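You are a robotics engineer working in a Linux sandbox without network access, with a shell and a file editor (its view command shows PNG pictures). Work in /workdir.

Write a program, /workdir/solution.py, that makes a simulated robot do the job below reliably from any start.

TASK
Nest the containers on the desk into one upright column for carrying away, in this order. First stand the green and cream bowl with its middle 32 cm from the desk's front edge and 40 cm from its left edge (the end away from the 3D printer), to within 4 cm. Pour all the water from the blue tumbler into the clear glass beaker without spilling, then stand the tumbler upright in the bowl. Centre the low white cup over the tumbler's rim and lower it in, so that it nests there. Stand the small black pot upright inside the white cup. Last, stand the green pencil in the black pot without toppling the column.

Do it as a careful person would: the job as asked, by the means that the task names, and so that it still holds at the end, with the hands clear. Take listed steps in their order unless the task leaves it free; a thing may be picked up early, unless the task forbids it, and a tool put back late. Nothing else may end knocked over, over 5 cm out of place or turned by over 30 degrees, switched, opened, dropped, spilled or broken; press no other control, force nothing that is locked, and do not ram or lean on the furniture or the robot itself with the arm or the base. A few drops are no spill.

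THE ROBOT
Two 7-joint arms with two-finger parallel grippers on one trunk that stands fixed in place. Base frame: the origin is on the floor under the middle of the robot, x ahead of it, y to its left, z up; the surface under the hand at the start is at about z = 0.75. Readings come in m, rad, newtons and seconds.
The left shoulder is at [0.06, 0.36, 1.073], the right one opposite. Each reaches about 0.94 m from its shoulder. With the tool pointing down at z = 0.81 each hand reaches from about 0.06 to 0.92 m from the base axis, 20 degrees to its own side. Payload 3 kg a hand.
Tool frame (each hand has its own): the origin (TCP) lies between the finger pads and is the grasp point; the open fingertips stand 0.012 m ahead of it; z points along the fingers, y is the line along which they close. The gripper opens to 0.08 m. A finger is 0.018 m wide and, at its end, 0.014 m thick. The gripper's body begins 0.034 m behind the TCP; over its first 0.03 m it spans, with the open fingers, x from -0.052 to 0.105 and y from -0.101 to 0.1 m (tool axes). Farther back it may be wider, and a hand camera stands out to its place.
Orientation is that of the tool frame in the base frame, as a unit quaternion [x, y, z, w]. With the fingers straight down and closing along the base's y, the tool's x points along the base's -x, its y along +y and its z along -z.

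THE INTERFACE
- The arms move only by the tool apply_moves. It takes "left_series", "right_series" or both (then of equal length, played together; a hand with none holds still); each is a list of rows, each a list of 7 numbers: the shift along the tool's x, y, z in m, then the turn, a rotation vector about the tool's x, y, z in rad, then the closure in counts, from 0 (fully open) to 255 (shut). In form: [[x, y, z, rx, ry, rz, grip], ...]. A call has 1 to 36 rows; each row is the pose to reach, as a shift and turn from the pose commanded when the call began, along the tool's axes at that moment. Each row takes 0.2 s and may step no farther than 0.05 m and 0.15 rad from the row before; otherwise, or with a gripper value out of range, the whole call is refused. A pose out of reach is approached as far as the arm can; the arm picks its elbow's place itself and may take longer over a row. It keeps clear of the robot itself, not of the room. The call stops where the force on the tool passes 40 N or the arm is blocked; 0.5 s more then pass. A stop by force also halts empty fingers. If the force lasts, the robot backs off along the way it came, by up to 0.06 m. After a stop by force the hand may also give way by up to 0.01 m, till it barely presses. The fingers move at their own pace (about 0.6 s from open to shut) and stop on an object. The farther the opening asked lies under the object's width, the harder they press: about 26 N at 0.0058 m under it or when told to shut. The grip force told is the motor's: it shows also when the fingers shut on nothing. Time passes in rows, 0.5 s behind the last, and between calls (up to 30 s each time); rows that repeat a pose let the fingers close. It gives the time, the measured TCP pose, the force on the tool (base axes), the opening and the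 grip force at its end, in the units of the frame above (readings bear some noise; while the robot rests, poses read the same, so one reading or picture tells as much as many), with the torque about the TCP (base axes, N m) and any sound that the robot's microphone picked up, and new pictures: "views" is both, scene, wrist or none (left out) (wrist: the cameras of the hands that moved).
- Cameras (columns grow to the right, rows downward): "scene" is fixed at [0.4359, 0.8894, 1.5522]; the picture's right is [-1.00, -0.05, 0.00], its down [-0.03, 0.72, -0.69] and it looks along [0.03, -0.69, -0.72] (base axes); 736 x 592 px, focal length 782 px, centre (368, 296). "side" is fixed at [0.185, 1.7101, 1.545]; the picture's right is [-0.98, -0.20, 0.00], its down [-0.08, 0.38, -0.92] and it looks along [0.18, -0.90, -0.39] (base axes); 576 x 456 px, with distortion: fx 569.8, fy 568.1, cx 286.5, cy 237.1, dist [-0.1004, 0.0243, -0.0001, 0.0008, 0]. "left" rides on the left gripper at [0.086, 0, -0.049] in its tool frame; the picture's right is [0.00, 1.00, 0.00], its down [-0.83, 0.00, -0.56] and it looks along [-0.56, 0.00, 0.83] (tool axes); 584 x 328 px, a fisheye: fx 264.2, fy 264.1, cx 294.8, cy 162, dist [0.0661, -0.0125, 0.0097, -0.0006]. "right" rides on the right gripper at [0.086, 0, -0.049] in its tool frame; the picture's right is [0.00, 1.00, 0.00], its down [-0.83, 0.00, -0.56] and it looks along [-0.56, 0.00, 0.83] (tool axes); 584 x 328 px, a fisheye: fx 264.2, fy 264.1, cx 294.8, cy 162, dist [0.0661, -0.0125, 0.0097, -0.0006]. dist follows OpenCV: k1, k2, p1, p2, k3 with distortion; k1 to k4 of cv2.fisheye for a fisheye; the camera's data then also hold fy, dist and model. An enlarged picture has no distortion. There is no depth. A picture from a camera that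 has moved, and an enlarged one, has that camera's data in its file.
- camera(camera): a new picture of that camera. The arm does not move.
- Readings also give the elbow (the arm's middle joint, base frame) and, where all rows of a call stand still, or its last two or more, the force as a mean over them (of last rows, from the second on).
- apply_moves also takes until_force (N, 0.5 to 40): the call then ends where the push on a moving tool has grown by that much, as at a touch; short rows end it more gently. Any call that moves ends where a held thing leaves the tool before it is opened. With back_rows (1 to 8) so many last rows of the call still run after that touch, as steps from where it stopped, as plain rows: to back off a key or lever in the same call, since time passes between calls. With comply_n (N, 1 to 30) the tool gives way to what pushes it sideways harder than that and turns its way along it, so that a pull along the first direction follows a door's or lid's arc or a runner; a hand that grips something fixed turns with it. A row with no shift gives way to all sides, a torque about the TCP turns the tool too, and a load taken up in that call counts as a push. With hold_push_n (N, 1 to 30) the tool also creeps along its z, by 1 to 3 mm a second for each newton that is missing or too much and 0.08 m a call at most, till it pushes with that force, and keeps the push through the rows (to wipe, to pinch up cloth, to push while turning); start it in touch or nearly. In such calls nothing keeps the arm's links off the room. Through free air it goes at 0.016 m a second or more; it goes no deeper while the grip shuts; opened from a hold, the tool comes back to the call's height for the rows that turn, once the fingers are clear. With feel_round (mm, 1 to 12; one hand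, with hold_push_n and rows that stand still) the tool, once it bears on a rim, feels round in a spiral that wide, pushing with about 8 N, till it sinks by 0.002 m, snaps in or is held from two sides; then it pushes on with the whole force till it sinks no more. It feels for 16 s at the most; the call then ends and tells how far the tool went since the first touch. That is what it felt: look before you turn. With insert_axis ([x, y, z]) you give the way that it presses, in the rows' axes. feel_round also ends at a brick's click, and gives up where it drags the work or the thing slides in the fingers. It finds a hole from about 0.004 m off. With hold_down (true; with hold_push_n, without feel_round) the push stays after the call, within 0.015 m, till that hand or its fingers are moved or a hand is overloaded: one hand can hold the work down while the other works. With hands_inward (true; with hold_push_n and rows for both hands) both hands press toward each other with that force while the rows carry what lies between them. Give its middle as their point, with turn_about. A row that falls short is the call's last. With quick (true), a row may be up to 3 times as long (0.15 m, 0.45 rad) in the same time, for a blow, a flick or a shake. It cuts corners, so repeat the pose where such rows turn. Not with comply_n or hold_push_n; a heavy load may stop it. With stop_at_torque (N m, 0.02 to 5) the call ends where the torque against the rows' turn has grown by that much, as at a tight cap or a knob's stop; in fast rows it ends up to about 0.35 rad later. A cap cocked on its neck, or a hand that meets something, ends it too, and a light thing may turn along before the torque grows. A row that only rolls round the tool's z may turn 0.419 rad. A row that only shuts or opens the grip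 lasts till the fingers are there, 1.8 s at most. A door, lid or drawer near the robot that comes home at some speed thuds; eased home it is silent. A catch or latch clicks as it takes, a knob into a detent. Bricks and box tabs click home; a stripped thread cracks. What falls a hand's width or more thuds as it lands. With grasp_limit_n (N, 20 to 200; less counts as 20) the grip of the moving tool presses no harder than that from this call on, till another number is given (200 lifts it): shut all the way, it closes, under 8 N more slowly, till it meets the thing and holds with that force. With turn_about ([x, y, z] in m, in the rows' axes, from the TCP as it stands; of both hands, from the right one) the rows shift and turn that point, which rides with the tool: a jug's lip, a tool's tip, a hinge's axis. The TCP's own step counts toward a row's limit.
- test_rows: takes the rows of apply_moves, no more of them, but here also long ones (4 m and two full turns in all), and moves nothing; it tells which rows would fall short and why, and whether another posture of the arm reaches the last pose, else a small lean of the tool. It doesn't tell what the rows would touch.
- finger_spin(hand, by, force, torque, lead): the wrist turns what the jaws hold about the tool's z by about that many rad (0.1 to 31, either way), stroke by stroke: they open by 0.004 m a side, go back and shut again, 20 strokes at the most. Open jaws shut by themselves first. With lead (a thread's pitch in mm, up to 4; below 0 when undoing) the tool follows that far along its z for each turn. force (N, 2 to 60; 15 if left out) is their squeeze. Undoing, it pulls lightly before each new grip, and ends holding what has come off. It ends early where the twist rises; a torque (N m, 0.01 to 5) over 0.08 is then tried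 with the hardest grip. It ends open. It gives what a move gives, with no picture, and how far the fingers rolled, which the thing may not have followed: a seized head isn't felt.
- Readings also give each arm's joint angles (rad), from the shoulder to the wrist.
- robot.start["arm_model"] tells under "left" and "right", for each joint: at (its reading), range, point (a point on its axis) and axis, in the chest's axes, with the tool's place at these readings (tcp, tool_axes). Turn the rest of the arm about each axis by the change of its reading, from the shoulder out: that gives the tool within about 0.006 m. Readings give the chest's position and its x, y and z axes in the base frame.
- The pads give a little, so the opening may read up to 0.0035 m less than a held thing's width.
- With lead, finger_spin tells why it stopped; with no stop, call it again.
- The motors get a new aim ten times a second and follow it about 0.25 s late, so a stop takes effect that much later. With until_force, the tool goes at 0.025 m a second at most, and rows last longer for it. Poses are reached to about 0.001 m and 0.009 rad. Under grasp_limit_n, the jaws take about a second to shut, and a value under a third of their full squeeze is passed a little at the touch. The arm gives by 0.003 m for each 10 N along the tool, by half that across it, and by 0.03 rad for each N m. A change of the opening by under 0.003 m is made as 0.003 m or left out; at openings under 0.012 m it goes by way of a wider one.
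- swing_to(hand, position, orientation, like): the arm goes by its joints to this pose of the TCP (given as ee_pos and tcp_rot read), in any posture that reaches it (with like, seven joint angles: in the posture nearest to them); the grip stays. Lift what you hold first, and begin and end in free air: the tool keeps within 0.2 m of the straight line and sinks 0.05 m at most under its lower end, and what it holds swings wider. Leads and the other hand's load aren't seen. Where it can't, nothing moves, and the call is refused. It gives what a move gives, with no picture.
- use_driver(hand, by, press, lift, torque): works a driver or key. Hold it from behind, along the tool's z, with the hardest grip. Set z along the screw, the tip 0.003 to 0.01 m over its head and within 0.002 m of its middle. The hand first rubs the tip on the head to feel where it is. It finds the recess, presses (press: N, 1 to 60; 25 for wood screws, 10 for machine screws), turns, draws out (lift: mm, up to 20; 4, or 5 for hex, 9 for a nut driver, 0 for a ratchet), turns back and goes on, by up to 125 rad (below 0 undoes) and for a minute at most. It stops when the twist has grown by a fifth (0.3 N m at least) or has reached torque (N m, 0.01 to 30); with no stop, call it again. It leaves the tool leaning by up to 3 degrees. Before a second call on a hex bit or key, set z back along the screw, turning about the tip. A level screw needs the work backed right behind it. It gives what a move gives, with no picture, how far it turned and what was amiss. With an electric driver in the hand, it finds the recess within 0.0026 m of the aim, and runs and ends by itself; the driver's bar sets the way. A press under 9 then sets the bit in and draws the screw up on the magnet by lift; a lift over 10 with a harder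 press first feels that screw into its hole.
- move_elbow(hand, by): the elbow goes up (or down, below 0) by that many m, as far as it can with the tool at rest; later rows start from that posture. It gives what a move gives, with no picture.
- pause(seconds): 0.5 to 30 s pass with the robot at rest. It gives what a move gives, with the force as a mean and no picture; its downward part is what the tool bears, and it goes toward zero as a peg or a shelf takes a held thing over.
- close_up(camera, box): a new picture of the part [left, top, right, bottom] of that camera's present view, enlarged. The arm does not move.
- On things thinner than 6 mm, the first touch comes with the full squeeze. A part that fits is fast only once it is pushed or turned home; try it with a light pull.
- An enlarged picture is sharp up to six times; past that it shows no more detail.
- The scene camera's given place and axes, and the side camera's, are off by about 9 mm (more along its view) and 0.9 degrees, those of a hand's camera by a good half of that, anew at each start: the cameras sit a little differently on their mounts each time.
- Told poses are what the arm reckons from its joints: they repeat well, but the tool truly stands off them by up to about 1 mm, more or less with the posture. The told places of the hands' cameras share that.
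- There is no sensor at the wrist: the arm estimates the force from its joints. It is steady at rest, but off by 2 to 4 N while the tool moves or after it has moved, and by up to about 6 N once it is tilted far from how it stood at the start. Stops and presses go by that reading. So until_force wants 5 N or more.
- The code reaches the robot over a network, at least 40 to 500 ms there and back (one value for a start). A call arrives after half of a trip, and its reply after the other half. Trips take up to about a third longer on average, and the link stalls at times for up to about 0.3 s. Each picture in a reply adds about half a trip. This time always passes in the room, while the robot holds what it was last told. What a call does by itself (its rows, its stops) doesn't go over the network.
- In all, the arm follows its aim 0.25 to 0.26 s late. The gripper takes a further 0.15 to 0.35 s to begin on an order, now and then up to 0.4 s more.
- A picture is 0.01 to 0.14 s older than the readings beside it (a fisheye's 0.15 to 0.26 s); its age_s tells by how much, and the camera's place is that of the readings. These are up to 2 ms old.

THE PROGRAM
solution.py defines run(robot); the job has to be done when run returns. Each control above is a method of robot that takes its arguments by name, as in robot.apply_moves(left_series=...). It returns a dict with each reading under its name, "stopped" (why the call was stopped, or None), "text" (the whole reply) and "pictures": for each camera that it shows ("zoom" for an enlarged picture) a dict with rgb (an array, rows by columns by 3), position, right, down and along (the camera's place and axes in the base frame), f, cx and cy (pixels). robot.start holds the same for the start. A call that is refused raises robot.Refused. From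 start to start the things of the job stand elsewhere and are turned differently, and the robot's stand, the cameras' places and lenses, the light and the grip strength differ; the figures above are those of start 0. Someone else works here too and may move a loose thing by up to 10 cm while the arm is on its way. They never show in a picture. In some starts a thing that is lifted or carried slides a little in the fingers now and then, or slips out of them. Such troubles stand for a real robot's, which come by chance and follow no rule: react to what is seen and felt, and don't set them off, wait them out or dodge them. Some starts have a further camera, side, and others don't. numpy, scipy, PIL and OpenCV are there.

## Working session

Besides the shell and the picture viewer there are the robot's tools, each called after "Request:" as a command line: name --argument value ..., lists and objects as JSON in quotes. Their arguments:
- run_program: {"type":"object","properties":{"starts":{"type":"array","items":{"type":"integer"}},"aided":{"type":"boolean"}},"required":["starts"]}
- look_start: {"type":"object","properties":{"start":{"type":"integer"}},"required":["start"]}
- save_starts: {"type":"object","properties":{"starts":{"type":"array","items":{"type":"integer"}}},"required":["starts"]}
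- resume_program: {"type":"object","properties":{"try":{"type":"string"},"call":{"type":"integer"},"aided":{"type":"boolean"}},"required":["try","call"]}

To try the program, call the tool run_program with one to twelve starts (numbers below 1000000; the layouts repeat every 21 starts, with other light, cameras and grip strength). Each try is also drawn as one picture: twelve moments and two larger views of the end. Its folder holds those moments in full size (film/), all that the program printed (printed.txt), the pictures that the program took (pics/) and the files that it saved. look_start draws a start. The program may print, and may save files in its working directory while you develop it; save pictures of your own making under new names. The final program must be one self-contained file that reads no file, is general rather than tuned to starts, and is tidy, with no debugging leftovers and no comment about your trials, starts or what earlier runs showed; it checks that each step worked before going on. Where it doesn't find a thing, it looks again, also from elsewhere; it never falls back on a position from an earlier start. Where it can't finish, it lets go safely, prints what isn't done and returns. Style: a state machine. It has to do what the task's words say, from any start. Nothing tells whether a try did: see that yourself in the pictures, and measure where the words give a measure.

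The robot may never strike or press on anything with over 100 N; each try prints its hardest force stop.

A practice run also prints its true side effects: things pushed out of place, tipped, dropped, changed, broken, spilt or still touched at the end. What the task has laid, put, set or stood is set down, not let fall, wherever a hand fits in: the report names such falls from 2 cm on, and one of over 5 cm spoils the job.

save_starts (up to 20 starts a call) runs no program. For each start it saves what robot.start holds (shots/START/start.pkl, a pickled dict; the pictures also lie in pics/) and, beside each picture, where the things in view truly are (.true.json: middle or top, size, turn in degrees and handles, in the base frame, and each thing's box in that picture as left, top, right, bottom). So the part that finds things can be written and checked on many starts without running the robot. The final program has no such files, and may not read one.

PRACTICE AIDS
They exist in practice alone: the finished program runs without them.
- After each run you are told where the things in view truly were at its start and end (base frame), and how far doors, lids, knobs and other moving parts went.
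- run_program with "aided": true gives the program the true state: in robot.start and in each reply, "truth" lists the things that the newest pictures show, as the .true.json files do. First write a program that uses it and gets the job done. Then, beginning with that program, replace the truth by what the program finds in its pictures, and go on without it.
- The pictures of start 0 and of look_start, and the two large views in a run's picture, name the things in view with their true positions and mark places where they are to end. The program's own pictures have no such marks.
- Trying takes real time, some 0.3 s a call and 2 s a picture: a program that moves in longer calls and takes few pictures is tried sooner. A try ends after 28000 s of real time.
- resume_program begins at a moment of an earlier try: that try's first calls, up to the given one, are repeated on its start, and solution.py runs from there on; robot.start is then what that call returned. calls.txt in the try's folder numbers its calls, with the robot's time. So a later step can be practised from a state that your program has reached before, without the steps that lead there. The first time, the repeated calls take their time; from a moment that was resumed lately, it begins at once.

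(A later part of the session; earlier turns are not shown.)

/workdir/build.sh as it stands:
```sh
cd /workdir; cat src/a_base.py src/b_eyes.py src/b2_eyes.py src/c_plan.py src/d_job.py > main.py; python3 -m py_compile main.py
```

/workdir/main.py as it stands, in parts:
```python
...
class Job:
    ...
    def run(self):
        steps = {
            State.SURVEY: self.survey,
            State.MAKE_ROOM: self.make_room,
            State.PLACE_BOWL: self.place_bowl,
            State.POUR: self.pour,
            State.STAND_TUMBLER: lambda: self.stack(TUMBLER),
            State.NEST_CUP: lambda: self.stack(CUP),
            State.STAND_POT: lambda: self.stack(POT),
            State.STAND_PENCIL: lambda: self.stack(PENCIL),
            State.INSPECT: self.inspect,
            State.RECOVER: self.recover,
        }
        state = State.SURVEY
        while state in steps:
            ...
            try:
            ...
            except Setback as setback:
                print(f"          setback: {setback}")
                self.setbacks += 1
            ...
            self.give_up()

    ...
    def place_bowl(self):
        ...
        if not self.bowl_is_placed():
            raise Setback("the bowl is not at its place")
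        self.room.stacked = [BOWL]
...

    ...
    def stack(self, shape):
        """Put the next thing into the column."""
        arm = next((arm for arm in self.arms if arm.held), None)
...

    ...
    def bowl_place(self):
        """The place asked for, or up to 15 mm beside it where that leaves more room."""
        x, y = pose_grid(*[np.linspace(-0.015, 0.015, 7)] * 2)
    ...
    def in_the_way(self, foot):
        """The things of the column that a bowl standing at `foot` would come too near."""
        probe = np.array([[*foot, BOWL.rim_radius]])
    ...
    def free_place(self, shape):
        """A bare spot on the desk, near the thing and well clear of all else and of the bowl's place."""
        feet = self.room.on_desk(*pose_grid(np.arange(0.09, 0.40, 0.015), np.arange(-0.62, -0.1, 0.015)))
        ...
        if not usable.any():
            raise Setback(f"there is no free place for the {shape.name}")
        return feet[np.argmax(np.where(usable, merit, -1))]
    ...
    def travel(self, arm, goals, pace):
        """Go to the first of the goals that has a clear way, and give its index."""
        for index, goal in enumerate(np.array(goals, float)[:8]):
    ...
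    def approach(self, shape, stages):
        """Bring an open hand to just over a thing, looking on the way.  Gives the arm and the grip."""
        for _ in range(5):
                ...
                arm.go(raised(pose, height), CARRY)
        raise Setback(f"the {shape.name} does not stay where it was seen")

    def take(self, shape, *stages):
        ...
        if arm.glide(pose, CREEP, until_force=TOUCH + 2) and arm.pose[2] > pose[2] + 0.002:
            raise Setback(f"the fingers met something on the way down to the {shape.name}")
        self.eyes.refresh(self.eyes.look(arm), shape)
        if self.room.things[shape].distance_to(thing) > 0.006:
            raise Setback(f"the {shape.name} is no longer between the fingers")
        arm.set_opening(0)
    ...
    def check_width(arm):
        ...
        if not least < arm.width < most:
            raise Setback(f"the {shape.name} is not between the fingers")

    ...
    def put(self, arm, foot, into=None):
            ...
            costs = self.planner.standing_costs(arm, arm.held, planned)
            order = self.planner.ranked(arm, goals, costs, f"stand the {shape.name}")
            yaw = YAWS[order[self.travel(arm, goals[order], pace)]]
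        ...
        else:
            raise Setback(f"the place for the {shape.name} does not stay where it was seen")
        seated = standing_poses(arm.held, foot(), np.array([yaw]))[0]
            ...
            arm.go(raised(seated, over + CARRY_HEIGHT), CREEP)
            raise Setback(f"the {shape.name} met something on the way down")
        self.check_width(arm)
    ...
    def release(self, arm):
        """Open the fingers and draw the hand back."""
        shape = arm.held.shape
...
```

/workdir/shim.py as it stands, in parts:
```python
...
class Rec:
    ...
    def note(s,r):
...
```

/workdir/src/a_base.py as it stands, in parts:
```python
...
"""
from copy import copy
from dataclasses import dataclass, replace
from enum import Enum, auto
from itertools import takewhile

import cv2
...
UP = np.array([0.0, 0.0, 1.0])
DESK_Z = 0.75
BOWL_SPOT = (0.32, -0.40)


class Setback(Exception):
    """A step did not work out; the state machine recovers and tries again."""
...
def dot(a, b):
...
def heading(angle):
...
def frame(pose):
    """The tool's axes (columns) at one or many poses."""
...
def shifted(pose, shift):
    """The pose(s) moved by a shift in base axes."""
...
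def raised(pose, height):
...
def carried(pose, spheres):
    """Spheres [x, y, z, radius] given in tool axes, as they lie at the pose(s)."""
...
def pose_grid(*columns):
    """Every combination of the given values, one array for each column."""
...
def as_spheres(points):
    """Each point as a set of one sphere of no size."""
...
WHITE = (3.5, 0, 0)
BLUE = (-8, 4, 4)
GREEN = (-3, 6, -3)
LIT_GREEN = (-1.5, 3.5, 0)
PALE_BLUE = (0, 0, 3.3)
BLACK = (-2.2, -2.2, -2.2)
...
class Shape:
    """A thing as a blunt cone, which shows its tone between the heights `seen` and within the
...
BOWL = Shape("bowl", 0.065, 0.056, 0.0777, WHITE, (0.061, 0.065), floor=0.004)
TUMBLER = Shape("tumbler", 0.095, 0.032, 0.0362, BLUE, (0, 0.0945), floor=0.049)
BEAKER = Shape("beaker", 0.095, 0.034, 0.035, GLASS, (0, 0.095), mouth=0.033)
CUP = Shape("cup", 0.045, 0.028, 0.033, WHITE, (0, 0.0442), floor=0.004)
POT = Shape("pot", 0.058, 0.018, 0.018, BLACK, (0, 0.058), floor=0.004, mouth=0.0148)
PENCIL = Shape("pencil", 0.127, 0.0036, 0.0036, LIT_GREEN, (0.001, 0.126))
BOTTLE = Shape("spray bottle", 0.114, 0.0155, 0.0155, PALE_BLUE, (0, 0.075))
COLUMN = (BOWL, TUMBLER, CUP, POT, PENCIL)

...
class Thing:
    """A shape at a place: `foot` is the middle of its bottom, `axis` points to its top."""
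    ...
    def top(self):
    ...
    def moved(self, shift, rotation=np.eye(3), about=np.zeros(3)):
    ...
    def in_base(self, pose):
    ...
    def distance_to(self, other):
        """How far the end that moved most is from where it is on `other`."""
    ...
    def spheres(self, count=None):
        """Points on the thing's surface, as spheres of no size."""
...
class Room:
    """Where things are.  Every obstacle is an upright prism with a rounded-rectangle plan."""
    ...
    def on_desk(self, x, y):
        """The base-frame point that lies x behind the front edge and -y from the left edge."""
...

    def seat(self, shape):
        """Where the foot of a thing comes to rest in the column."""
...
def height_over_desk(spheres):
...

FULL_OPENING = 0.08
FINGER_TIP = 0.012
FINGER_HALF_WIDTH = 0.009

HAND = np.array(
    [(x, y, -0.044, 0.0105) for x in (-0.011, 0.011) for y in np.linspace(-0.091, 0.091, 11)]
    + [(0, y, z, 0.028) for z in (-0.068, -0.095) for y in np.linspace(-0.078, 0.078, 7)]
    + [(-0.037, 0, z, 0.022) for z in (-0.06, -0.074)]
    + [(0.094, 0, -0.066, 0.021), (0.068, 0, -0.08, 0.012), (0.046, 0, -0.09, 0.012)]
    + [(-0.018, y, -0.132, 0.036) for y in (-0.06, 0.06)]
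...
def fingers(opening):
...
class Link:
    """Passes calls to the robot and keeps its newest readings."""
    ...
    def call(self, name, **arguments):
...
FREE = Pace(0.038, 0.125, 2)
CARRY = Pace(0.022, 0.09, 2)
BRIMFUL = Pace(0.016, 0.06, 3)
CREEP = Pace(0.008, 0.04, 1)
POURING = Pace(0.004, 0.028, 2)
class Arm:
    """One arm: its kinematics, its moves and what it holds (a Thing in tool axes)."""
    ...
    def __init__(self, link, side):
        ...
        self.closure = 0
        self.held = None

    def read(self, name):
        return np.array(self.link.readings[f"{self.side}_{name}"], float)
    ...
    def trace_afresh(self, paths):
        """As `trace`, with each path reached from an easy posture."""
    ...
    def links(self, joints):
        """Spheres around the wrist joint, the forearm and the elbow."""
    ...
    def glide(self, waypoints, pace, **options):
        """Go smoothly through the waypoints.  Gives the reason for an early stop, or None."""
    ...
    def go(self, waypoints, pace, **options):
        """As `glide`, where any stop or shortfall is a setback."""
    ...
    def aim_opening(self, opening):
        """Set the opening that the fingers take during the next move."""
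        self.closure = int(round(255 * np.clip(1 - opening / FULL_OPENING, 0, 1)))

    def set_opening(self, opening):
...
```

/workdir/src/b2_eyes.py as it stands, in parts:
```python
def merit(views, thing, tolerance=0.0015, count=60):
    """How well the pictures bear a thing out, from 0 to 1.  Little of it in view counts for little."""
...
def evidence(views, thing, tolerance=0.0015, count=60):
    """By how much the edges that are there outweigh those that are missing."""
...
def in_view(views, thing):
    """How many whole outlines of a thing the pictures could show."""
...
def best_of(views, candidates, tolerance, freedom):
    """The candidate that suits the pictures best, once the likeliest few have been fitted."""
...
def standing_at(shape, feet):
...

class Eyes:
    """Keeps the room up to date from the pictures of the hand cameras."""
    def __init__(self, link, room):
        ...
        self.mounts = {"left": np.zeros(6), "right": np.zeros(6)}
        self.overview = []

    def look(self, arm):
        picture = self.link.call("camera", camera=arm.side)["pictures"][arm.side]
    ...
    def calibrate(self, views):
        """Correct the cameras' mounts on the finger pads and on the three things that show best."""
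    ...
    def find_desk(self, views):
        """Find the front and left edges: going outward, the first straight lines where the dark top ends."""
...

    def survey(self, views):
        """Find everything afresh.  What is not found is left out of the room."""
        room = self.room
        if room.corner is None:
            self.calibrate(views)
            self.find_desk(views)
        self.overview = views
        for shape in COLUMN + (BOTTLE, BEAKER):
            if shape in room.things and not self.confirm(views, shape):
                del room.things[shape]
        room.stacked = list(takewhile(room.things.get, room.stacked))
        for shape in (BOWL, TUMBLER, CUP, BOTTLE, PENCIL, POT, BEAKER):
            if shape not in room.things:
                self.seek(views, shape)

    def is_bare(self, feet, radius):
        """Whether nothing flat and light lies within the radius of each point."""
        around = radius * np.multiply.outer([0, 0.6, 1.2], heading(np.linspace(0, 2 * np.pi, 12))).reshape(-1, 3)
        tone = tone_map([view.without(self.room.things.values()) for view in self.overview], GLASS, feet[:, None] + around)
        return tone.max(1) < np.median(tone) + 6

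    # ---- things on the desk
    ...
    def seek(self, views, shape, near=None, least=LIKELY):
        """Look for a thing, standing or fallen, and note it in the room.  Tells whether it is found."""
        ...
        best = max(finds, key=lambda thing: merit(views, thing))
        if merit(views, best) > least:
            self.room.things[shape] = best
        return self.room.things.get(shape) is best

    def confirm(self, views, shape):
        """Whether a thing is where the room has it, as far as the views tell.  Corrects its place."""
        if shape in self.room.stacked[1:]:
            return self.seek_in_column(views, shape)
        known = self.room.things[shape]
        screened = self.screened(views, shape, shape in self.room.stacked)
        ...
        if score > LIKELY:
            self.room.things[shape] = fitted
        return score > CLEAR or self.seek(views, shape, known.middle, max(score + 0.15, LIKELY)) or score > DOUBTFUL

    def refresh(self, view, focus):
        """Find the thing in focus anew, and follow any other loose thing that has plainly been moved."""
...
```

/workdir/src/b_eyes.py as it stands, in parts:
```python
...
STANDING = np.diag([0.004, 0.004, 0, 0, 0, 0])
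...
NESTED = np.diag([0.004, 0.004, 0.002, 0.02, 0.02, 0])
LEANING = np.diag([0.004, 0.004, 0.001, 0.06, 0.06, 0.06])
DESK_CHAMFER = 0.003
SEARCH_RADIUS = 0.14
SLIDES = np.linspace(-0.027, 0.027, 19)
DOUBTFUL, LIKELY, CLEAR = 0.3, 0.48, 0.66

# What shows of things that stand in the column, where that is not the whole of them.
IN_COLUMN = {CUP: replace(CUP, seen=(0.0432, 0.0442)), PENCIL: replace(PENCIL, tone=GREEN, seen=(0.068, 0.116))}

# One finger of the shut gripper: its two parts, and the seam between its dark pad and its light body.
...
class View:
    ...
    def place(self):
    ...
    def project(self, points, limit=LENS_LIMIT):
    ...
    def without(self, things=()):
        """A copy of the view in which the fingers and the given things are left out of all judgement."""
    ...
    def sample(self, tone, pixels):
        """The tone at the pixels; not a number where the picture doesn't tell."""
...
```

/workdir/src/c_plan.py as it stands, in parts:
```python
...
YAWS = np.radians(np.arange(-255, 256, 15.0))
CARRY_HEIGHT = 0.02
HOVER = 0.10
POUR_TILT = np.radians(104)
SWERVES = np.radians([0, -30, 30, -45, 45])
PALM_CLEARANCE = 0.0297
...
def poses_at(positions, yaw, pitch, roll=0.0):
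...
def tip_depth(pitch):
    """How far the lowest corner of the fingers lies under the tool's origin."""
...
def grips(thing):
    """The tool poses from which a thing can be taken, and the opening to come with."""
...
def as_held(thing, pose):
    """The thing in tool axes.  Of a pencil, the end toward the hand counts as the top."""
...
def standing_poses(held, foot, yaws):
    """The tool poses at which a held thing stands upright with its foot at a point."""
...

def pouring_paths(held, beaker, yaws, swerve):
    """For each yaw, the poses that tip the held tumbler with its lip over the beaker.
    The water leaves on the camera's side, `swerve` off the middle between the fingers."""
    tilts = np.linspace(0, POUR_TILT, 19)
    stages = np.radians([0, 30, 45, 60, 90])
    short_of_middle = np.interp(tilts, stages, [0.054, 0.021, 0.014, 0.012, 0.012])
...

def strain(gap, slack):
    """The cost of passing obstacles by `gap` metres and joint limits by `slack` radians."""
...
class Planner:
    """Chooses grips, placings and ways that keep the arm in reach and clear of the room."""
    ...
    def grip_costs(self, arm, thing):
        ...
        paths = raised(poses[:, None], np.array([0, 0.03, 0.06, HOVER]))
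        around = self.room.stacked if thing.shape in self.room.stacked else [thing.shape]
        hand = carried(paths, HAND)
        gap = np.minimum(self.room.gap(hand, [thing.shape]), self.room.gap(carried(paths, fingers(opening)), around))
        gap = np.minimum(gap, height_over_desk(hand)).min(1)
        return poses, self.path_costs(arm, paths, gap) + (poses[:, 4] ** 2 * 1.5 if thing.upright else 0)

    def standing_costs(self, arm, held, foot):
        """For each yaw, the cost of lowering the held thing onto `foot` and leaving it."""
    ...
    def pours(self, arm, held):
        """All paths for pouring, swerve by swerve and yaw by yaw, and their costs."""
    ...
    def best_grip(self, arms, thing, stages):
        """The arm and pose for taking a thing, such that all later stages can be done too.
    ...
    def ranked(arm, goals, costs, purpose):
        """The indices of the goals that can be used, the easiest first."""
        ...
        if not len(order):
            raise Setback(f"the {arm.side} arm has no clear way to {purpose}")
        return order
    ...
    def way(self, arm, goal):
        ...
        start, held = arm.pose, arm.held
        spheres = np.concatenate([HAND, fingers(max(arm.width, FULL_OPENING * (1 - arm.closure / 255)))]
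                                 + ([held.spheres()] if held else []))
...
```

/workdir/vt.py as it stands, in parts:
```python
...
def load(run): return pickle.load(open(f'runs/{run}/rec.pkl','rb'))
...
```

```bash
cd /workdir && cp -r src src_old1 && python3 - <<'E'
import re
def sub(path,old,new):
    s=open(path).read(); assert s.count(old)==1,(path,old,s.count(old)); open(path,'w').write(s.replace(old,new))
A,B,B2,C='src/a_base.py','src/b_eyes.py','src/b2_eyes.py','src/c_plan.py'
sub(A,"from copy import copy\n","from collections import Counter\nfrom contextlib import suppress\nfrom copy import copy\n")
sub(A,"from itertools import takewhile\n","")
sub(A,"BOWL_SPOT = (0.32, -0.40)\n","BOWL_SPOT = (0.32, -0.40)\nBOWL_LEEWAY = 0.032\n")
sub(A,"BLUE = (-8, 4, 4)\n","BLUE = (-8, 4, 4)\nNOT_BLUE = (8, -4, -4)\n")
sub(A,"COLUMN = (BOWL,",'WATER = Shape("water", 0.001, 0.0295, 0.0295, NOT_BLUE, (0, 0.001))\nCOLUMN = (BOWL,')
sub(A,'''    def seat(self, shape):''','''    def note(self, thing):
        """Put in a thing's new place.  What stands in the bowl goes with the bowl."""
        for shape in self.stacked[1:] if thing.shape is BOWL else ():
            self.things[shape] = self.things[shape].moved(thing.foot - self.things[BOWL].foot)
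        self.things[thing.shape] = thing

    def bowl_is_placed(self):
        return BOWL in self.things and np.linalg.norm(self.things[BOWL].foot - self.on_desk(*BOWL_SPOT)) < BOWL_LEEWAY

    def seat(self, shape):''')
sub(A,"        self.held = None\n","        self.held = None\n        self.taken_at = None\n")
sub(A,"FULL_OPENING = 0.08\n","FULL_OPENING = 0.08\nEMPTY_GRIP = 0.0012\n")
sub(B,"SLIDES = np.linspace(-0.027, 0.027, 19)\n","")
sub(B,'''# What shows of things that stand in the column, where that is not the whole of them.
IN_COLUMN = {CUP: replace(CUP, seen=(0.0432, 0.0442)), PENCIL: replace(PENCIL, tone=GREEN, seen=(0.068, 0.116))}
''','''# How a container shows in the column: the radii and heights of a patch on it, and a tone in which
# the given share of that patch exceeds the bowl's inside by the given amount.
SIGNS = {
    TUMBLER: ([0.034], [0.06, 0.07, 0.08, 0.09], BLUE, 0.15, 1.3),
    CUP: ([0.018, 0.022, 0.026, 0.03], [0.045], NOT_BLUE, 0.75, -2.3),
    POT: ([0.003, 0.006, 0.009, 0.012], [0.056], BLACK, 0.5, 4.0),
}
PENCIL_OVER_POT = replace(PENCIL, tone=GREEN, seen=(0.068, 0.116))
''')
sub(B,"LEANING = np.diag(","FLOATING = np.diag([0.002, 0.002, 0.003, 0, 0, 0])\nLEANING = np.diag(")
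sub(C,'''        around = self.room.stacked if thing.shape in self.room.stacked else [thing.shape]
        hand = carried(paths, HAND)
        gap = np.minimum(self.room.gap(hand, [thing.shape]), self.room.gap(carried(paths, fingers(opening)), around))
        gap = np.minimum(gap, height_over_desk(hand)).min(1)
''','''        gap = self.room.gap(carried(paths, np.concatenate([HAND, fingers(opening)])), [thing.shape])
        gap = np.minimum(gap, height_over_desk(carried(paths, HAND))).min(1)
''')
s=open(B2).read()
s=s.replace('''class Eyes:''','''def patch(thing, radii, heights):
    """Points on rings around an upright thing's axis."""
    radius, height, angle = pose_grid(radii, heights, np.linspace(0, 2 * np.pi, 24, endpoint=False))
    return thing.foot + np.outer(height, UP) + radius[:, None] * heading(angle)


def shows_in(views, thing, bowl):
    """Whether a container's sign is seen at its place in the column."""
    radii, heights, tone, share, least = SIGNS[thing.shape]
    contrasts = []
    for view in views:
        own, inside = (view.sample(tone, view.project(points))
                       for points in (patch(thing, radii, heights), patch(bowl, [0.05, 0.06, 0.07], [BOWL.height])))
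        if np.isfinite(own).mean() > 0.5 and np.isfinite(inside).mean() > 0.15:
            contrasts.append(np.nanquantile(own, 1 - share) - np.nanmedian(inside))
    return bool(contrasts) and np.median(contrasts) > least


def water_level(view, tumbler):
    """How high the water stands over the tumbler's foot, or None if no water is seen."""
    views, heights = [view.without()], np.arange(0.015, 0.075, 0.0015)[:, None]
    disc = best_of(views, Thing(WATER, tumbler.foot + heights * tumbler.axis, tumbler.axis + 0 * heights), 0.002, FLOATING)
    return dot(disc.foot - tumbler.foot, tumbler.axis) if merit(views, disc) > 0.57 else None


class Eyes:''')
s=s.replace("        self.overview = []\n","        self.overview = []\n        self.level = None\n")
a=s.index("    def survey(self, views):"); b=s.index("    def is_bare(")
s=s[:a]+'''    def survey(self, views):
        """Find everything afresh.  What is not found is left out of the room."""
        room = self.room
        if room.corner is None:
            self.calibrate(views)
            self.find_desk(views)
        self.overview = views
        for shape in [shape for shape in room.things if shape not in room.stacked[1:]]:
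            if not self.confirm(views, shape):
                del room.things[shape]
        if BOWL not in room.things:
            room.things = {shape: thing for shape, thing in room.things.items() if shape not in room.stacked}
            room.stacked = []
            self.seek(views, BOWL)
        if BOWL in room.things:
            self.check_column(views)
        for shape in (TUMBLER, CUP, BOTTLE, PENCIL, POT, BEAKER):
            if shape not in room.things:
                self.seek(views, shape)

'''+s[b:]
s=s.replace('''        if merit(views, best) > least:
            self.room.things[shape] = best
''','''        if merit(views, best) > least:
            self.room.note(best)
''')
s=s.replace('''        if shape in self.room.stacked[1:]:
            return self.seek_in_column(views, shape)
''','')
s=s.replace('''            self.room.things[shape] = fitted
''','''            self.room.note(fitted)
''')
a=s.index("    def refresh(self, view, focus):")
s=s[:a]+'''    def refresh(self, view, focus=None):
        """Find the thing in focus anew, and follow any other loose thing that has plainly been moved."""
        if focus and not self.confirm([view], focus):
            raise Setback(f"the {focus.name} is not where it was")
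        if focus is TUMBLER:
            self.level = water_level(view, self.room.things[TUMBLER])
        for shape, thing in list(self.room.things.items()):
            if shape is not focus and shape not in self.room.stacked:
                screened = self.screened([view], shape)
                if in_view(screened, thing) > 0.8 and merit(screened, thing, 0.004) < DOUBTFUL:
                    self.seek([view], shape, thing.middle, 0.8)

    # ---- things in the column and in the hand

    def seek_in_column(self, views, shape, known=None):
        """Whether the next thing rests in the column.  If so, it is noted in the room."""
        seat = self.room.seat(shape)
        views = self.screened(views, shape, in_column=True)
        found = known or Thing(shape, seat, UP)
        if shape is PENCIL:
            lean, yaw, back = pose_grid(np.radians(np.arange(0, 33, 4)), np.radians(np.arange(0, 360, 8)), [0.0, 0.006, 0.012])
            axes = np.sin(lean)[:, None] * heading(yaw) + np.outer(np.cos(lean), UP)
            found = best_of(views, Thing(PENCIL_OVER_POT, seat - back[:, None] * heading(yaw), axes), 0.003, LEANING)
        elif shape is TUMBLER and not known:
            across = np.linspace(-0.015, 0.015, 11)
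            found = best_of(views, standing_at(shape, seat + np.column_stack(pose_grid(across, across, 0))), 0.003, STANDING)
        if not (merit(views, found) > LIKELY if shape is PENCIL else shows_in(views, found, self.room.things[BOWL])):
            return False
        self.room.note(replace(found, shape=shape))
        self.room.stacked.append(shape)
        return True

    def check_column(self, views):
        """Note how much of the column stands.  What is missed there is left out of the room."""
        room = self.room
        known = {shape: room.things.pop(shape) for shape in room.stacked[1:]}
        room.stacked = [BOWL]
        for shape in COLUMN[1:]:
            if shape in room.things or not self.seek_in_column(views, shape, known.get(shape)):
                break
        if room.stacked == [BOWL] and not room.bowl_is_placed():
            room.stacked = []

    def slide(self, view):
        """How far a held container has slid down in the fingers, where the picture tells."""
        held = view.held[0]
        if held.shape is TUMBLER:
            level = water_level(view, held)
            return self.level - level if self.level and level else 0.0
        if held.shape not in (CUP, POT):
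            return 0.0
        slides = np.arange(0, 0.02, 0.001)
        shifts = -np.outer(slides, UP)
        scores = evidence([view.without()], Thing(held.shape, held.foot + shifts, held.axis + 0 * shifts))
        return slides[np.argmax(scores - 5 * slides)]
'''
open(B2,'w').write(s)
E
cat > src/d_job.py <<'E'


# --------------------------------------------------------------------------------------------
# The job

class State(Enum):
    SURVEY = auto()
    MAKE_ROOM = auto()
    PLACE_BOWL = auto()
    POUR = auto()
    STAND_TUMBLER = auto()
    NEST_CUP = auto()
    STAND_POT = auto()
    STAND_PENCIL = auto()
    INSPECT = auto()
    RECOVER = auto()
    DONE = auto()
    GIVE_UP = auto()


STACKING = {TUMBLER: State.STAND_TUMBLER, CUP: State.NEST_CUP, POT: State.STAND_POT, PENCIL: State.STAND_PENCIL}
MOST_SETBACKS = 12
MOST_REGRIPS = 2
TOUCH = 7.0
EARLY_TOUCH = 0.025
HIGH = 1.04

# Views of the desk for the left hand, which the right hand mirrors, and shifts for looking from elsewhere.
SURVEY_POSES = np.array([(0.47, 0.22, 1.11, 0, -20, 0), (0.56, 0.24, 1.10, 0, 0, 0),
                         (0.56, 0.22, 1.10, -90, -20, 0), (0.52, 0.18, 1.10, -175, -14, 0)]) * [1, 1, 1, *np.radians([1, 1, 1])]
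SURVEY_MIRROR = 0.17
SURVEY_SHIFTS = np.array([(0, 0, 0), (0.04, -0.04, 0), (-0.04, -0.02, 0.01)])


class Job:
    """The state machine.  Each state's method gives the next state or raises a Setback."""

    def __init__(self, robot):
        self.link = Link(robot)
        self.arms = [Arm(self.link, "left"), Arm(self.link, "right")]
        self.room = Room()
        self.eyes = Eyes(self.link, self.room)
        self.planner = Planner(self.room)
        self.poured = False
        self.setbacks = 0
        self.surveys = 0
        self.regrips = Counter()

    def run(self):
        steps = {
            State.SURVEY: self.survey,
            State.MAKE_ROOM: self.make_room,
            State.PLACE_BOWL: self.place_bowl,
            State.POUR: self.pour,
            State.STAND_TUMBLER: lambda: self.stack(TUMBLER),
            State.NEST_CUP: lambda: self.stack(CUP),
            State.STAND_POT: lambda: self.stack(POT),
            State.STAND_PENCIL: lambda: self.stack(PENCIL),
            State.INSPECT: self.inspect,
            State.RECOVER: self.recover,
        }
        state = State.SURVEY
        while state in steps:
            print(state.name)
            try:
                state = steps[state]()
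            except Setback as setback:
                print(f"  setback: {setback}")
                self.setbacks += 1
                state = State.RECOVER if self.setbacks <= MOST_SETBACKS else State.GIVE_UP
        for arm in self.arms:
            with suppress(Setback):
                self.let_go(arm)
                self.park(arm)
        self.report()

    def next_state(self):
        """The first step of the job that is not done yet, if its things have been found."""
        if BOWL not in self.room.stacked:
            state, needs = State.PLACE_BOWL, [BOWL]
        elif not self.poured:
            state, needs = State.POUR, [TUMBLER, BEAKER]
        elif len(self.room.stacked) < len(COLUMN):
            shape = COLUMN[len(self.room.stacked)]
            state, needs = STACKING[shape], [shape]
        else:
            return State.INSPECT
        at_hand = [*self.room.things, *[arm.held.shape for arm in self.arms if arm.held]]
        return state if all(shape in at_hand for shape in needs) else State.GIVE_UP

    def report(self):
        undone = [] if self.room.corner is not None and self.room.bowl_is_placed() else ["the bowl is not at its place"]
        undone += [] if self.poured else ["the water is not poured"]
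        undone += [f"the {shape.name} is not in the column" for shape in STACKING if shape not in self.room.stacked]
        print(f"Not done: {'; '.join(undone)}." if undone else "The column stands.")

    # ---- states

    def survey(self):
        """Look over the desk with both hands, and again from elsewhere while something is missing."""
        for _ in SURVEY_SHIFTS:
            poses = shifted(SURVEY_POSES, SURVEY_SHIFTS[self.surveys % len(SURVEY_SHIFTS)])
            self.surveys += 1
            views = []
            for arm in self.arms:
                self.clear_for(arm)
                self.rise(arm)
                arm.aim_opening(FULL_OPENING)
                for pose in poses if arm.side == "left" else poses * [1, -1, 1, -1, 1, 1] + [0, SURVEY_MIRROR, 0, 0, 0, 0]:
                    arm.go(pose, FREE)
                    views.append(self.eyes.look(arm))
            self.eyes.survey(views)
            if all(shape in self.room.things for shape in (*COLUMN, BEAKER)):
                break
        return self.next_state()

    def make_room(self):
        """Set aside a thing that stands on the bowl's place."""
        shape = self.in_the_way(self.bowl_place())[0]
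        foot = self.free_place(shape)
        arm = self.take(shape, lambda arm, held: self.planner.standing_costs(arm, held, foot))
        self.put_on_desk(arm, lambda: foot)
        return State.PLACE_BOWL

    def place_bowl(self):
        foot = self.bowl_place()
        if self.in_the_way(foot):
            return State.MAKE_ROOM
        arm = self.take(BOWL, lambda arm, held: self.planner.standing_costs(arm, held, foot))
        self.put_on_desk(arm, self.bowl_place)
        if not self.room.bowl_is_placed():
            raise Setback("the bowl is not at its place")
        self.room.stacked = [BOWL]
        return self.next_state()

    def pour(self):
        arm = self.take(TUMBLER, self.planner.pouring_costs,
                        lambda arm, held: self.planner.standing_costs(arm, held, self.room.seat(TUMBLER)))
        for _ in range(4):
            beaker = self.room.things[BEAKER]
            paths, costs = self.planner.pours(arm, arm.held)
            order = self.planner.ranked(arm, paths[:, 0], costs, "pour")
            swerve, yaw = divmod(order[self.travel(arm, paths[order, 0], BRIMFUL)], len(YAWS))
            self.eyes.refresh(self.check_grip(arm), BEAKER)
            if self.room.things[BEAKER].distance_to(beaker) < 0.006:
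                break
        else:
            raise Setback("the beaker does not stay where it was seen")
        self.tip(arm, pouring_paths(arm.held, self.room.things[BEAKER], YAWS, SWERVES[swerve])[yaw])
        self.check_width(arm, TUMBLER)
        if water_level(self.eyes.look(arm), arm.held.in_base(arm.pose)):
            raise Setback("there is water left in the tumbler")
        self.poured = True
        return self.next_state()

    def stack(self, shape):
        """Put the next thing into the column."""
        def seat():
            if shape is TUMBLER and not self.room.bowl_is_placed():
                raise Setback("the bowl is no longer at its place")
            return self.room.seat(shape)

        arm = self.take(shape, lambda arm, held: self.planner.standing_costs(arm, held, seat()))
        self.put(arm, seat, over=self.room.stacked)
        view = self.eyes.look(arm)
        self.eyes.refresh(view, BOWL)
        if not self.eyes.seek_in_column([view], shape):
            raise Setback(f"the {shape.name} is not seen in the column")
        return self.next_state()

    def inspect(self):
        """Look at the finished column from above."""
        arm = max(self.arms, key=lambda arm: arm.pose[0])
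        yaws = np.radians([0, 45, -45, 90, -90])
        self.travel(arm, poses_at(self.room.things[BOWL].foot + 0.25 * UP - 0.09 * heading(yaws), yaws, 0.0), FREE)
        view = self.eyes.look(arm)
        self.eyes.refresh(view, BOWL)
        self.eyes.check_column([view])
        if len(self.room.stacked) < len(COLUMN):
            raise Setback("the column is not seen whole")
        return State.DONE

    def recover(self):
        for arm in self.arms:
            self.let_go(arm)
        return State.SURVEY

    # ---- places

    def bowl_place(self):
        """The place asked for, or up to 15 mm beside it where that leaves more room."""
        x, y = pose_grid(*[np.linspace(-0.015, 0.015, 7)] * 2)
        feet = self.room.on_desk(BOWL_SPOT[0] + x, BOWL_SPOT[1] + y)
        room = np.minimum(self.room.gap(as_spheres(feet), [BOWL]) - BOWL.rim_radius, 0.025)
        off = np.hypot(x, y)
        if room[off <= 0.015].max() < 0.014:
            return self.room.on_desk(*BOWL_SPOT)
        return feet[np.argmax(np.where(off <= 0.015, room - 0.3 * off, -1))]

    def in_the_way(self, foot):
        """The things of the column that a bowl standing at `foot` would come too near."""
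        bowl = np.array([[*foot, BOWL.rim_radius]])
        return [shape for shape in COLUMN[1:]
                if self.room.gap(bowl, [other for other in self.room.things if other is not shape]) < 0.013]

    def free_place(self, shape):
        """A bare spot on the desk, near the thing and well clear of all else and of the bowl's place."""
        feet = self.room.on_desk(*pose_grid(np.arange(0.09, 0.40, 0.015), np.arange(-0.62, -0.1, 0.015)))
        from_bowl = np.linalg.norm(feet - self.room.on_desk(*BOWL_SPOT), axis=1) - BOWL.rim_radius
        room = np.minimum(self.room.gap(as_spheres(feet), [shape]), from_bowl) - shape.rim_radius
        worth = np.minimum(room, 0.06) - 0.15 * np.linalg.norm(feet - self.room.things[shape].foot, axis=1)
        usable = (room > 0.025) & self.eyes.is_bare(feet, shape.foot_radius)
        if not usable.any():
            raise Setback(f"there is no free place for the {shape.name}")
        return feet[np.argmax(np.where(usable, worth, -1))]

    # ---- moving an arm

    def travel(self, arm, goals, pace):
        """Go to the first of the goals that has a clear way, and give its index."""
        for index, goal in enumerate(np.array(goals, float)[:8]):
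            way = self.planner.way(arm, goal)
            if way is not None:
                arm.go(way, pace)
                return index
        raise Setback(f"the {arm.side} arm has no clear way")

    def rise(self, arm):
        """Bring a hand up to where it is clear of all on the desk."""
        if arm.pose[2] < HIGH:
            self.travel(arm, [[0.42, 0.06 + 0.22 * arm.outward, 1.08, 0, 0, 0], raised(arm.pose, 1.08 - arm.pose[2])], FREE)

    def park(self, arm):
        if np.linalg.norm(arm.pose[:3] - arm.rest[:3]) > 0.02:
            self.rise(arm)
            arm.go(np.array([[0.38, 0.06 + 0.30 * arm.outward, 1.12, 0, 0, 0], arm.rest]), FREE)

    def clear_for(self, arm):
        for other in self.arms:
            if other is not arm:
                self.park(other)

    # ---- taking

    def approach(self, shape, stages):
        """Bring an open hand to just over a thing, looking on the way.  Gives the arm and the grip."""
        for _ in range(5):
            planned = dict(self.room.things)
            arm, pose = self.planner.best_grip(self.arms, planned[shape], stages)
            self.clear_for(arm)
            arm.aim_opening(grips(planned[shape])[1])
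            self.travel(arm, [raised(pose, HOVER)], FREE)
            for height in (0.038, None):
                self.eyes.refresh(self.eyes.look(arm), shape)
                if any(self.room.things[other].distance_to(thing) > 0.012 for other, thing in planned.items()):
                    arm.go(raised(arm.pose, pose[2] + HOVER - arm.pose[2]), CARRY)
                    break
                poses = grips(self.room.things[shape])[0]
                pose = poses[np.argmin(np.linalg.norm(poses - pose, axis=1))]
                if height is None:
                    return arm, pose
                arm.go(raised(pose, height), CARRY)
        raise Setback(f"the {shape.name} does not stay where it was seen")

    def take(self, shape, *stages):
        """Grip a thing and lift it just off the desk, unless it is held already.  Gives the arm."""
        for arm in self.arms:
            if arm.held:
                return arm
        arm, pose = self.approach(shape, stages)
        planned = self.room.things[shape]
        arm.go(raised(pose, 0.033), CREEP)
        if arm.glide(pose, CREEP, until_force=TOUCH + 2) and arm.pose[2] > pose[2] + 0.002:
            raise Setback(f"the fingers met something on the way down to the {shape.name}")
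        self.eyes.refresh(self.eyes.look(arm), shape)
        if self.room.things[shape].distance_to(planned) > 0.007:
            raise Setback(f"the {shape.name} is no longer between the fingers")
        arm.set_opening(0)
        self.check_width(arm, shape)
        arm.held, arm.taken_at = as_held(self.room.things.pop(shape), arm.pose), arm.pose
        if shape is not BOWL:
            arm.held = arm.held.moved(-arm.held.middle * [0, 1, 0])
        arm.go(raised(arm.pose, CARRY_HEIGHT), CREEP)
        self.check_grip(arm)
        return arm

    @staticmethod
    def check_width(arm, shape):
        least, most = (EMPTY_GRIP, 0.012) if shape is BOWL else (1.6 * shape.rim_radius - 0.002, 2 * shape.rim_radius + 0.005)
        if not least < arm.width < most:
            raise Setback(f"the {shape.name} is not between the fingers")

    def check_grip(self, arm):
        """See that the held thing still sits well in the fingers.  Gives the picture."""
        shape = arm.held.shape
        self.check_width(arm, shape)
        view = self.eyes.look(arm)
        if self.regrips[shape] < MOST_REGRIPS and self.eyes.slide(view) > 0.0065:
            self.regrips[shape] += 1
            raise Setback(f"the {shape.name} slid in the fingers")
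        return view

    # ---- pouring and putting

    def tip(self, arm, path):
        """Tip the tumbler along the path, let it drain, and right it the same way."""
        beaker = self.room.things[BEAKER]
        try:
            arm.go(path[:DRY_POSES], POURING)
            self.eyes.refresh(self.eyes.look(arm), BEAKER)
            if self.room.things[BEAKER].distance_to(beaker) > 0.012:
                raise Setback("the beaker is no longer under the tumbler's lip")
            arm.go(path[DRY_POSES:], POURING)
            self.link.call("pause", seconds=3.0)
        finally:
            arm.go(path[np.argmin(np.linalg.norm(path - arm.pose, axis=1))::-1], BRIMFUL)

    def put(self, arm, foot, over=()):
        """Stand the held thing with its foot at the point that the function `foot` gives,
        coming down from above the things `over`."""
        shape = arm.held.shape
        pace = BRIMFUL if shape is TUMBLER and not self.poured else CARRY
        clear = max([self.room.things[other].top[2] - foot()[2] for other in over], default=0.0)
        for _ in range(4):
            planned = foot()
            goals = raised(standing_poses(arm.held, planned, YAWS), clear + CARRY_HEIGHT)
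            order = self.planner.ranked(arm, goals, self.planner.standing_costs(arm, arm.held, planned), f"stand the {shape.name}")
            yaw = YAWS[order[self.travel(arm, goals[order], pace)]]
            self.check_width(arm, shape)
            self.eyes.refresh(self.eyes.look(arm), BOWL if over else None)
            if np.linalg.norm(foot() - planned) < 0.008:
                break
        else:
            raise Setback(f"the place for the {shape.name} does not stay where it was seen")
        seated = standing_poses(arm.held, foot(), np.array([yaw]))[0]
        arm.go(raised(seated, clear + 0.014), CREEP)
        lowest = raised(seated, -0.004)
        if TUMBLER in over:
            lowest[2] = max(lowest[2], self.room.things[TUMBLER].top[2] + 0.001 + tip_depth(seated[4]))
        arm.glide(lowest, CREEP, until_force=TOUCH)
        if arm.width > EMPTY_GRIP and arm.pose[2] > max(lowest[2], seated[2]) + EARLY_TOUCH:
            arm.go(raised(seated, clear + CARRY_HEIGHT), CREEP)
            raise Setback(f"the {shape.name} met something on the way down")
        self.check_width(arm, shape)
        self.release(arm)

    def put_on_desk(self, arm, foot):
        shape = arm.held.shape
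        self.put(arm, foot)
        self.room.note(Thing(shape, foot(), UP))
        self.eyes.refresh(self.eyes.look(arm), shape)

    @staticmethod
    def release(arm):
        """Open the fingers and draw the hand back."""
        shape, arm.held = arm.held.shape, None
        arm.set_opening(0.04 if shape is BOWL else arm.width + 0.018)
        pose = arm.pose
        if shape is PENCIL:
            pose = shifted(pose, -0.05 * frame(pose)[:, 2])
            arm.go(np.array([pose, raised(pose, 0.03)]), CREEP)
        else:
            arm.go(raised(pose, 0.03), CREEP)
            arm.go(raised(pose, 0.085), CARRY)

    def let_go(self, arm):
        """Put back whatever the hand still holds, open it and lift it clear."""
        if arm.pose[2] > HIGH and not arm.held:
            return
        self.link.call("pause", seconds=1.0)
        if arm.held and arm.width > EMPTY_GRIP:
            way = self.planner.way(arm, raised(arm.taken_at, CARRY_HEIGHT))
            if way is not None:
                arm.go(way, BRIMFUL)
            drop = height_over_desk(arm.held.in_base(arm.pose).spheres())
            arm.glide(raised(arm.pose, -drop - 0.004), CREEP, until_force=TOUCH)
            self.release(arm)
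            return
        arm.held = None
        if arm.closure == SHUT and arm.width > EMPTY_GRIP:
            arm.set_opening(arm.width + 0.018)
        arm.go(raised(arm.pose, 0.06), CARRY)


def run(robot):
    Job(robot).run()
E
python3 - <<'E'
def sub(path,old,new):
    s=open(path).read(); assert s.count(old)==1,(path,old,s.count(old)); open(path,'w').write(s.replace(old,new))
A,C='/workdir/src/a_base.py','/workdir/src/c_plan.py'
sub(A,"EMPTY_GRIP = 0.0012\n","EMPTY_GRIP = 0.0012\nSHUT = 255\n")
sub(A,"int(round(255 * np","int(round(SHUT * np")
sub(C,"arm.closure / 255","arm.closure / SHUT")
sub(C,"POUR_TILT = np.radians(104)\n","POUR_TILTS = np.radians(np.linspace(0, 104, 19))\nDRY_POSES = 7\n")
s=open(C).read()
s=s.replace("    tilts = np.linspace(0, POUR_TILT, 19)\n","")
import re
a=s.index("def pouring_paths"); b=s.index("def strain")
s=s[:a]+re.sub(r"\btilts\b","POUR_TILTS",s[a:b])+s[b:]
open(C,'w').write(s)
E
sh build.sh; cat > t18.py <<'E'
from vt import *
import json
import sim
worst={}
for k in range(40):
    d,T=sim.load(k); room=M.Room(); room.corner=np.array(T['black desk top_top']['top'])+[-.3,.38,0]
    L=type('L',(),{'readings':d})
    for side in('left','right'):
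        a=M.Arm(L,side)
        for j,sh in enumerate(M.SURVEY_SHIFTS):
            P=M.shifted(M.SURVEY_POSES,sh)
            if side=='right': P=P*[1,-1,1,-1,1,1]+[0,.17,0,0,0,0]
            P=np.vstack([a.rest,P,[0.38, 0.06 + 0.30 * a.outward, 1.12, 0, 0, 0],a.rest])
            path=np.concatenate([np.linspace(p,q,12) for p,q in zip(P,P[1:])])[None]
            q,sl=a.trace_afresh(path)
            g=room.gap(M.carried(path,np.concatenate([M.HAND,M.fingers(.08)]))).min(); lg=room.gap(a.links(q)).min()
            worst[side,j]=np.minimum(worst.get((side,j),9),[g,lg,sl.min()])
    if k<21: print(room.corner[:2].round(3),end=' ')
print(); [print(k,v) for k,v in worst.items()]
E
python3 t18.py
```

```text
[0.35 0.5 ] [0.35 0.4 ] [0.3  0.45] [0.3 0.5] [0.35 0.4 ] [0.3  0.45] [0.4  0.45] [0.35 0.4 ] [0.4 0.5] [0.4 0.5] [0.3  0.45] [0.35 0.5 ] [0.35 0.5 ] [0.3  0.45] [0.4 0.4] [0.3 0.5] [0.35 0.4 ] [0.35 0.45] [0.4  0.45] [0.4 0.4] [0.4 0.5] 
('left', 0) [0.1483 0.2394 0.3823]
('left', 1) [0.1083 0.1956 0.3823]
('left', 2) [0.1883 0.2752 0.3823]
('right', 0) [-0.0049  0.0149  0.3538]
('right', 1) [-0.0128  0.001   0.3538]
('right', 2) [0.018  0.0457 0.3538]
```

```bash
cd /workdir && cat > t18.py <<'E'
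from vt import *
import sim
d,T=sim.load(3); L=type('L',(),{'readings':d}); a=M.Arm(L,'right')
for corner in ([.3,.5],[.35,.5],[.4,.5],[.3,.45]):
    room=M.Room(); room.corner=np.array([*corner,.75])
    for j,sh in enumerate(M.SURVEY_SHIFTS):
        P=M.shifted(M.SURVEY_POSES,sh)*[1,-1,1,-1,1,1]+[0,.17,0,0,0,0]
        P=np.vstack([[.575,-.058,1.125,0,0,0],[0.38, -.24, 1.12, 0, 0, 0],a.rest,P,[0.38, -.24, 1.12, 0, 0, 0]])
        path=np.concatenate([np.linspace(p,q,12) for p,q in zip(P,P[1:])])[None]
        q,sl=a.trace_afresh(path)
        g=room.gap(M.carried(path,np.concatenate([M.HAND,M.fingers(.08)]))).reshape(-1,12).min(1); lg=room.gap(a.links(q)).reshape(-1,12).min(1)
        print(corner,j,g.round(3),lg.round(3))
for k in range(21):
    d,T=sim.load(k); print(np.round(d['right_ee_pos'],2),np.round(d['left_ee_pos'],2),end='; ')
E
python3 t18.py
```

```text
[0.3, 0.5] 0 [ 0.013  0.036 -0.005  0.082  0.082  0.121  0.014] [0.021 0.094 0.012 0.049 0.049 0.119 0.051]
[0.3, 0.5] 1 [ 0.013  0.036 -0.013  0.122  0.108  0.116  0.013] [ 0.021  0.094 -0.002  0.077  0.077  0.124  0.047]
[0.3, 0.5] 2 [0.013 0.036 0.022 0.108 0.108 0.146 0.018] [0.021 0.094 0.042 0.082 0.081 0.143 0.062]
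[0.35, 0.5] 0 [0.048 0.086 0.037 0.093 0.091 0.13  0.051] [0.052 0.144 0.05  0.079 0.076 0.143 0.092]
[0.35, 0.5] 1 [0.048 0.086 0.03  0.122 0.122 0.162 0.049] [0.052 0.144 0.042 0.087 0.087 0.15  0.086]
[0.35, 0.5] 2 [0.048 0.086 0.065 0.129 0.124 0.165 0.06 ] [0.052 0.144 0.082 0.103 0.103 0.17  0.106]
[0.4, 0.5] 0 [0.081 0.136 0.083 0.116 0.111 0.153 0.089] [0.085 0.194 0.093 0.092 0.092 0.167 0.135]
[0.4, 0.5] 1 [0.081 0.136 0.07  0.134 0.132 0.171 0.088] [0.085 0.194 0.079 0.113 0.111 0.181 0.128]
[0.4, 0.5] 2 [0.081 0.136 0.112 0.151 0.149 0.189 0.101] [0.085 0.194 0.127 0.123 0.122 0.198 0.152]
[0.3, 0.45] 0 [0.05  0.052 0.017 0.132 0.132 0.155 0.05 ] [0.059 0.097 0.037 0.096 0.096 0.158 0.081]
[0.3, 0.45] 1 [0.05  0.052 0.015 0.165 0.108 0.116 0.05 ] [0.059 0.097 0.03  0.127 0.126 0.157 0.08 ]
[0.3, 0.45] 2 [0.05  0.052 0.041 0.156 0.156 0.194 0.052] [0.059 0.097 0.066 0.125 0.125 0.18  0.089]
[ 0.57 -0.06  1.13] [0.42 0.35 1.12]; [ 0.66 -0.18  1.16] [0.48 0.27 1.19]; [ 0.66 -0.18  1.17] [0.5  0.24 1.14]; [ 0.63 -0.2   1.21] [0.53 0.38 1.2 ]; [ 0.51 -0.18  1.21] [0.59 0.19 1.19]; [ 0.57 -0.11  1.18] [0.55 0.27 1.17]; [ 0.6  -0.27  1.2 ] [0.57 0.27 1.22]; [ 0.54 -0.19  1.19] [0.52 0.15 1.15]; [ 0.53 -0.08  1.22] [0.4  0.33 1.21]; [ 0.65 -0.11  1.15] [0.44 0.3  1.13]; [ 0.51 -0.22  1.15] [0.58 0.33 1.19]; [ 0.5  -0.18  1.22] [0.59 0.31 1.21]; [ 0.55 -0.2   1.21] [0.45 0.29 1.22]; [ 0.52 -0.2   1.18] [0.47 0.23 1.2 ]; [ 0.48 -0.3   1.15] [0.58 0.11 1.19]; [ 0.66 -0.18  1.18] [0.49 0.39 1.15]; [ 0.57 -0.21  1.17] [0.62 0.26 1.13]; [ 0.52 -0.1   1.12] [0.55 0.36 1.19]; [ 0.63 -0.22  1.22] [0.46 0.27 1.12]; [ 0.5  -0.19  1.2 ] [0.6  0.23 1.16]; [ 0.65 -0.07  1.16] [0.46 0.44 1.13]; 
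```

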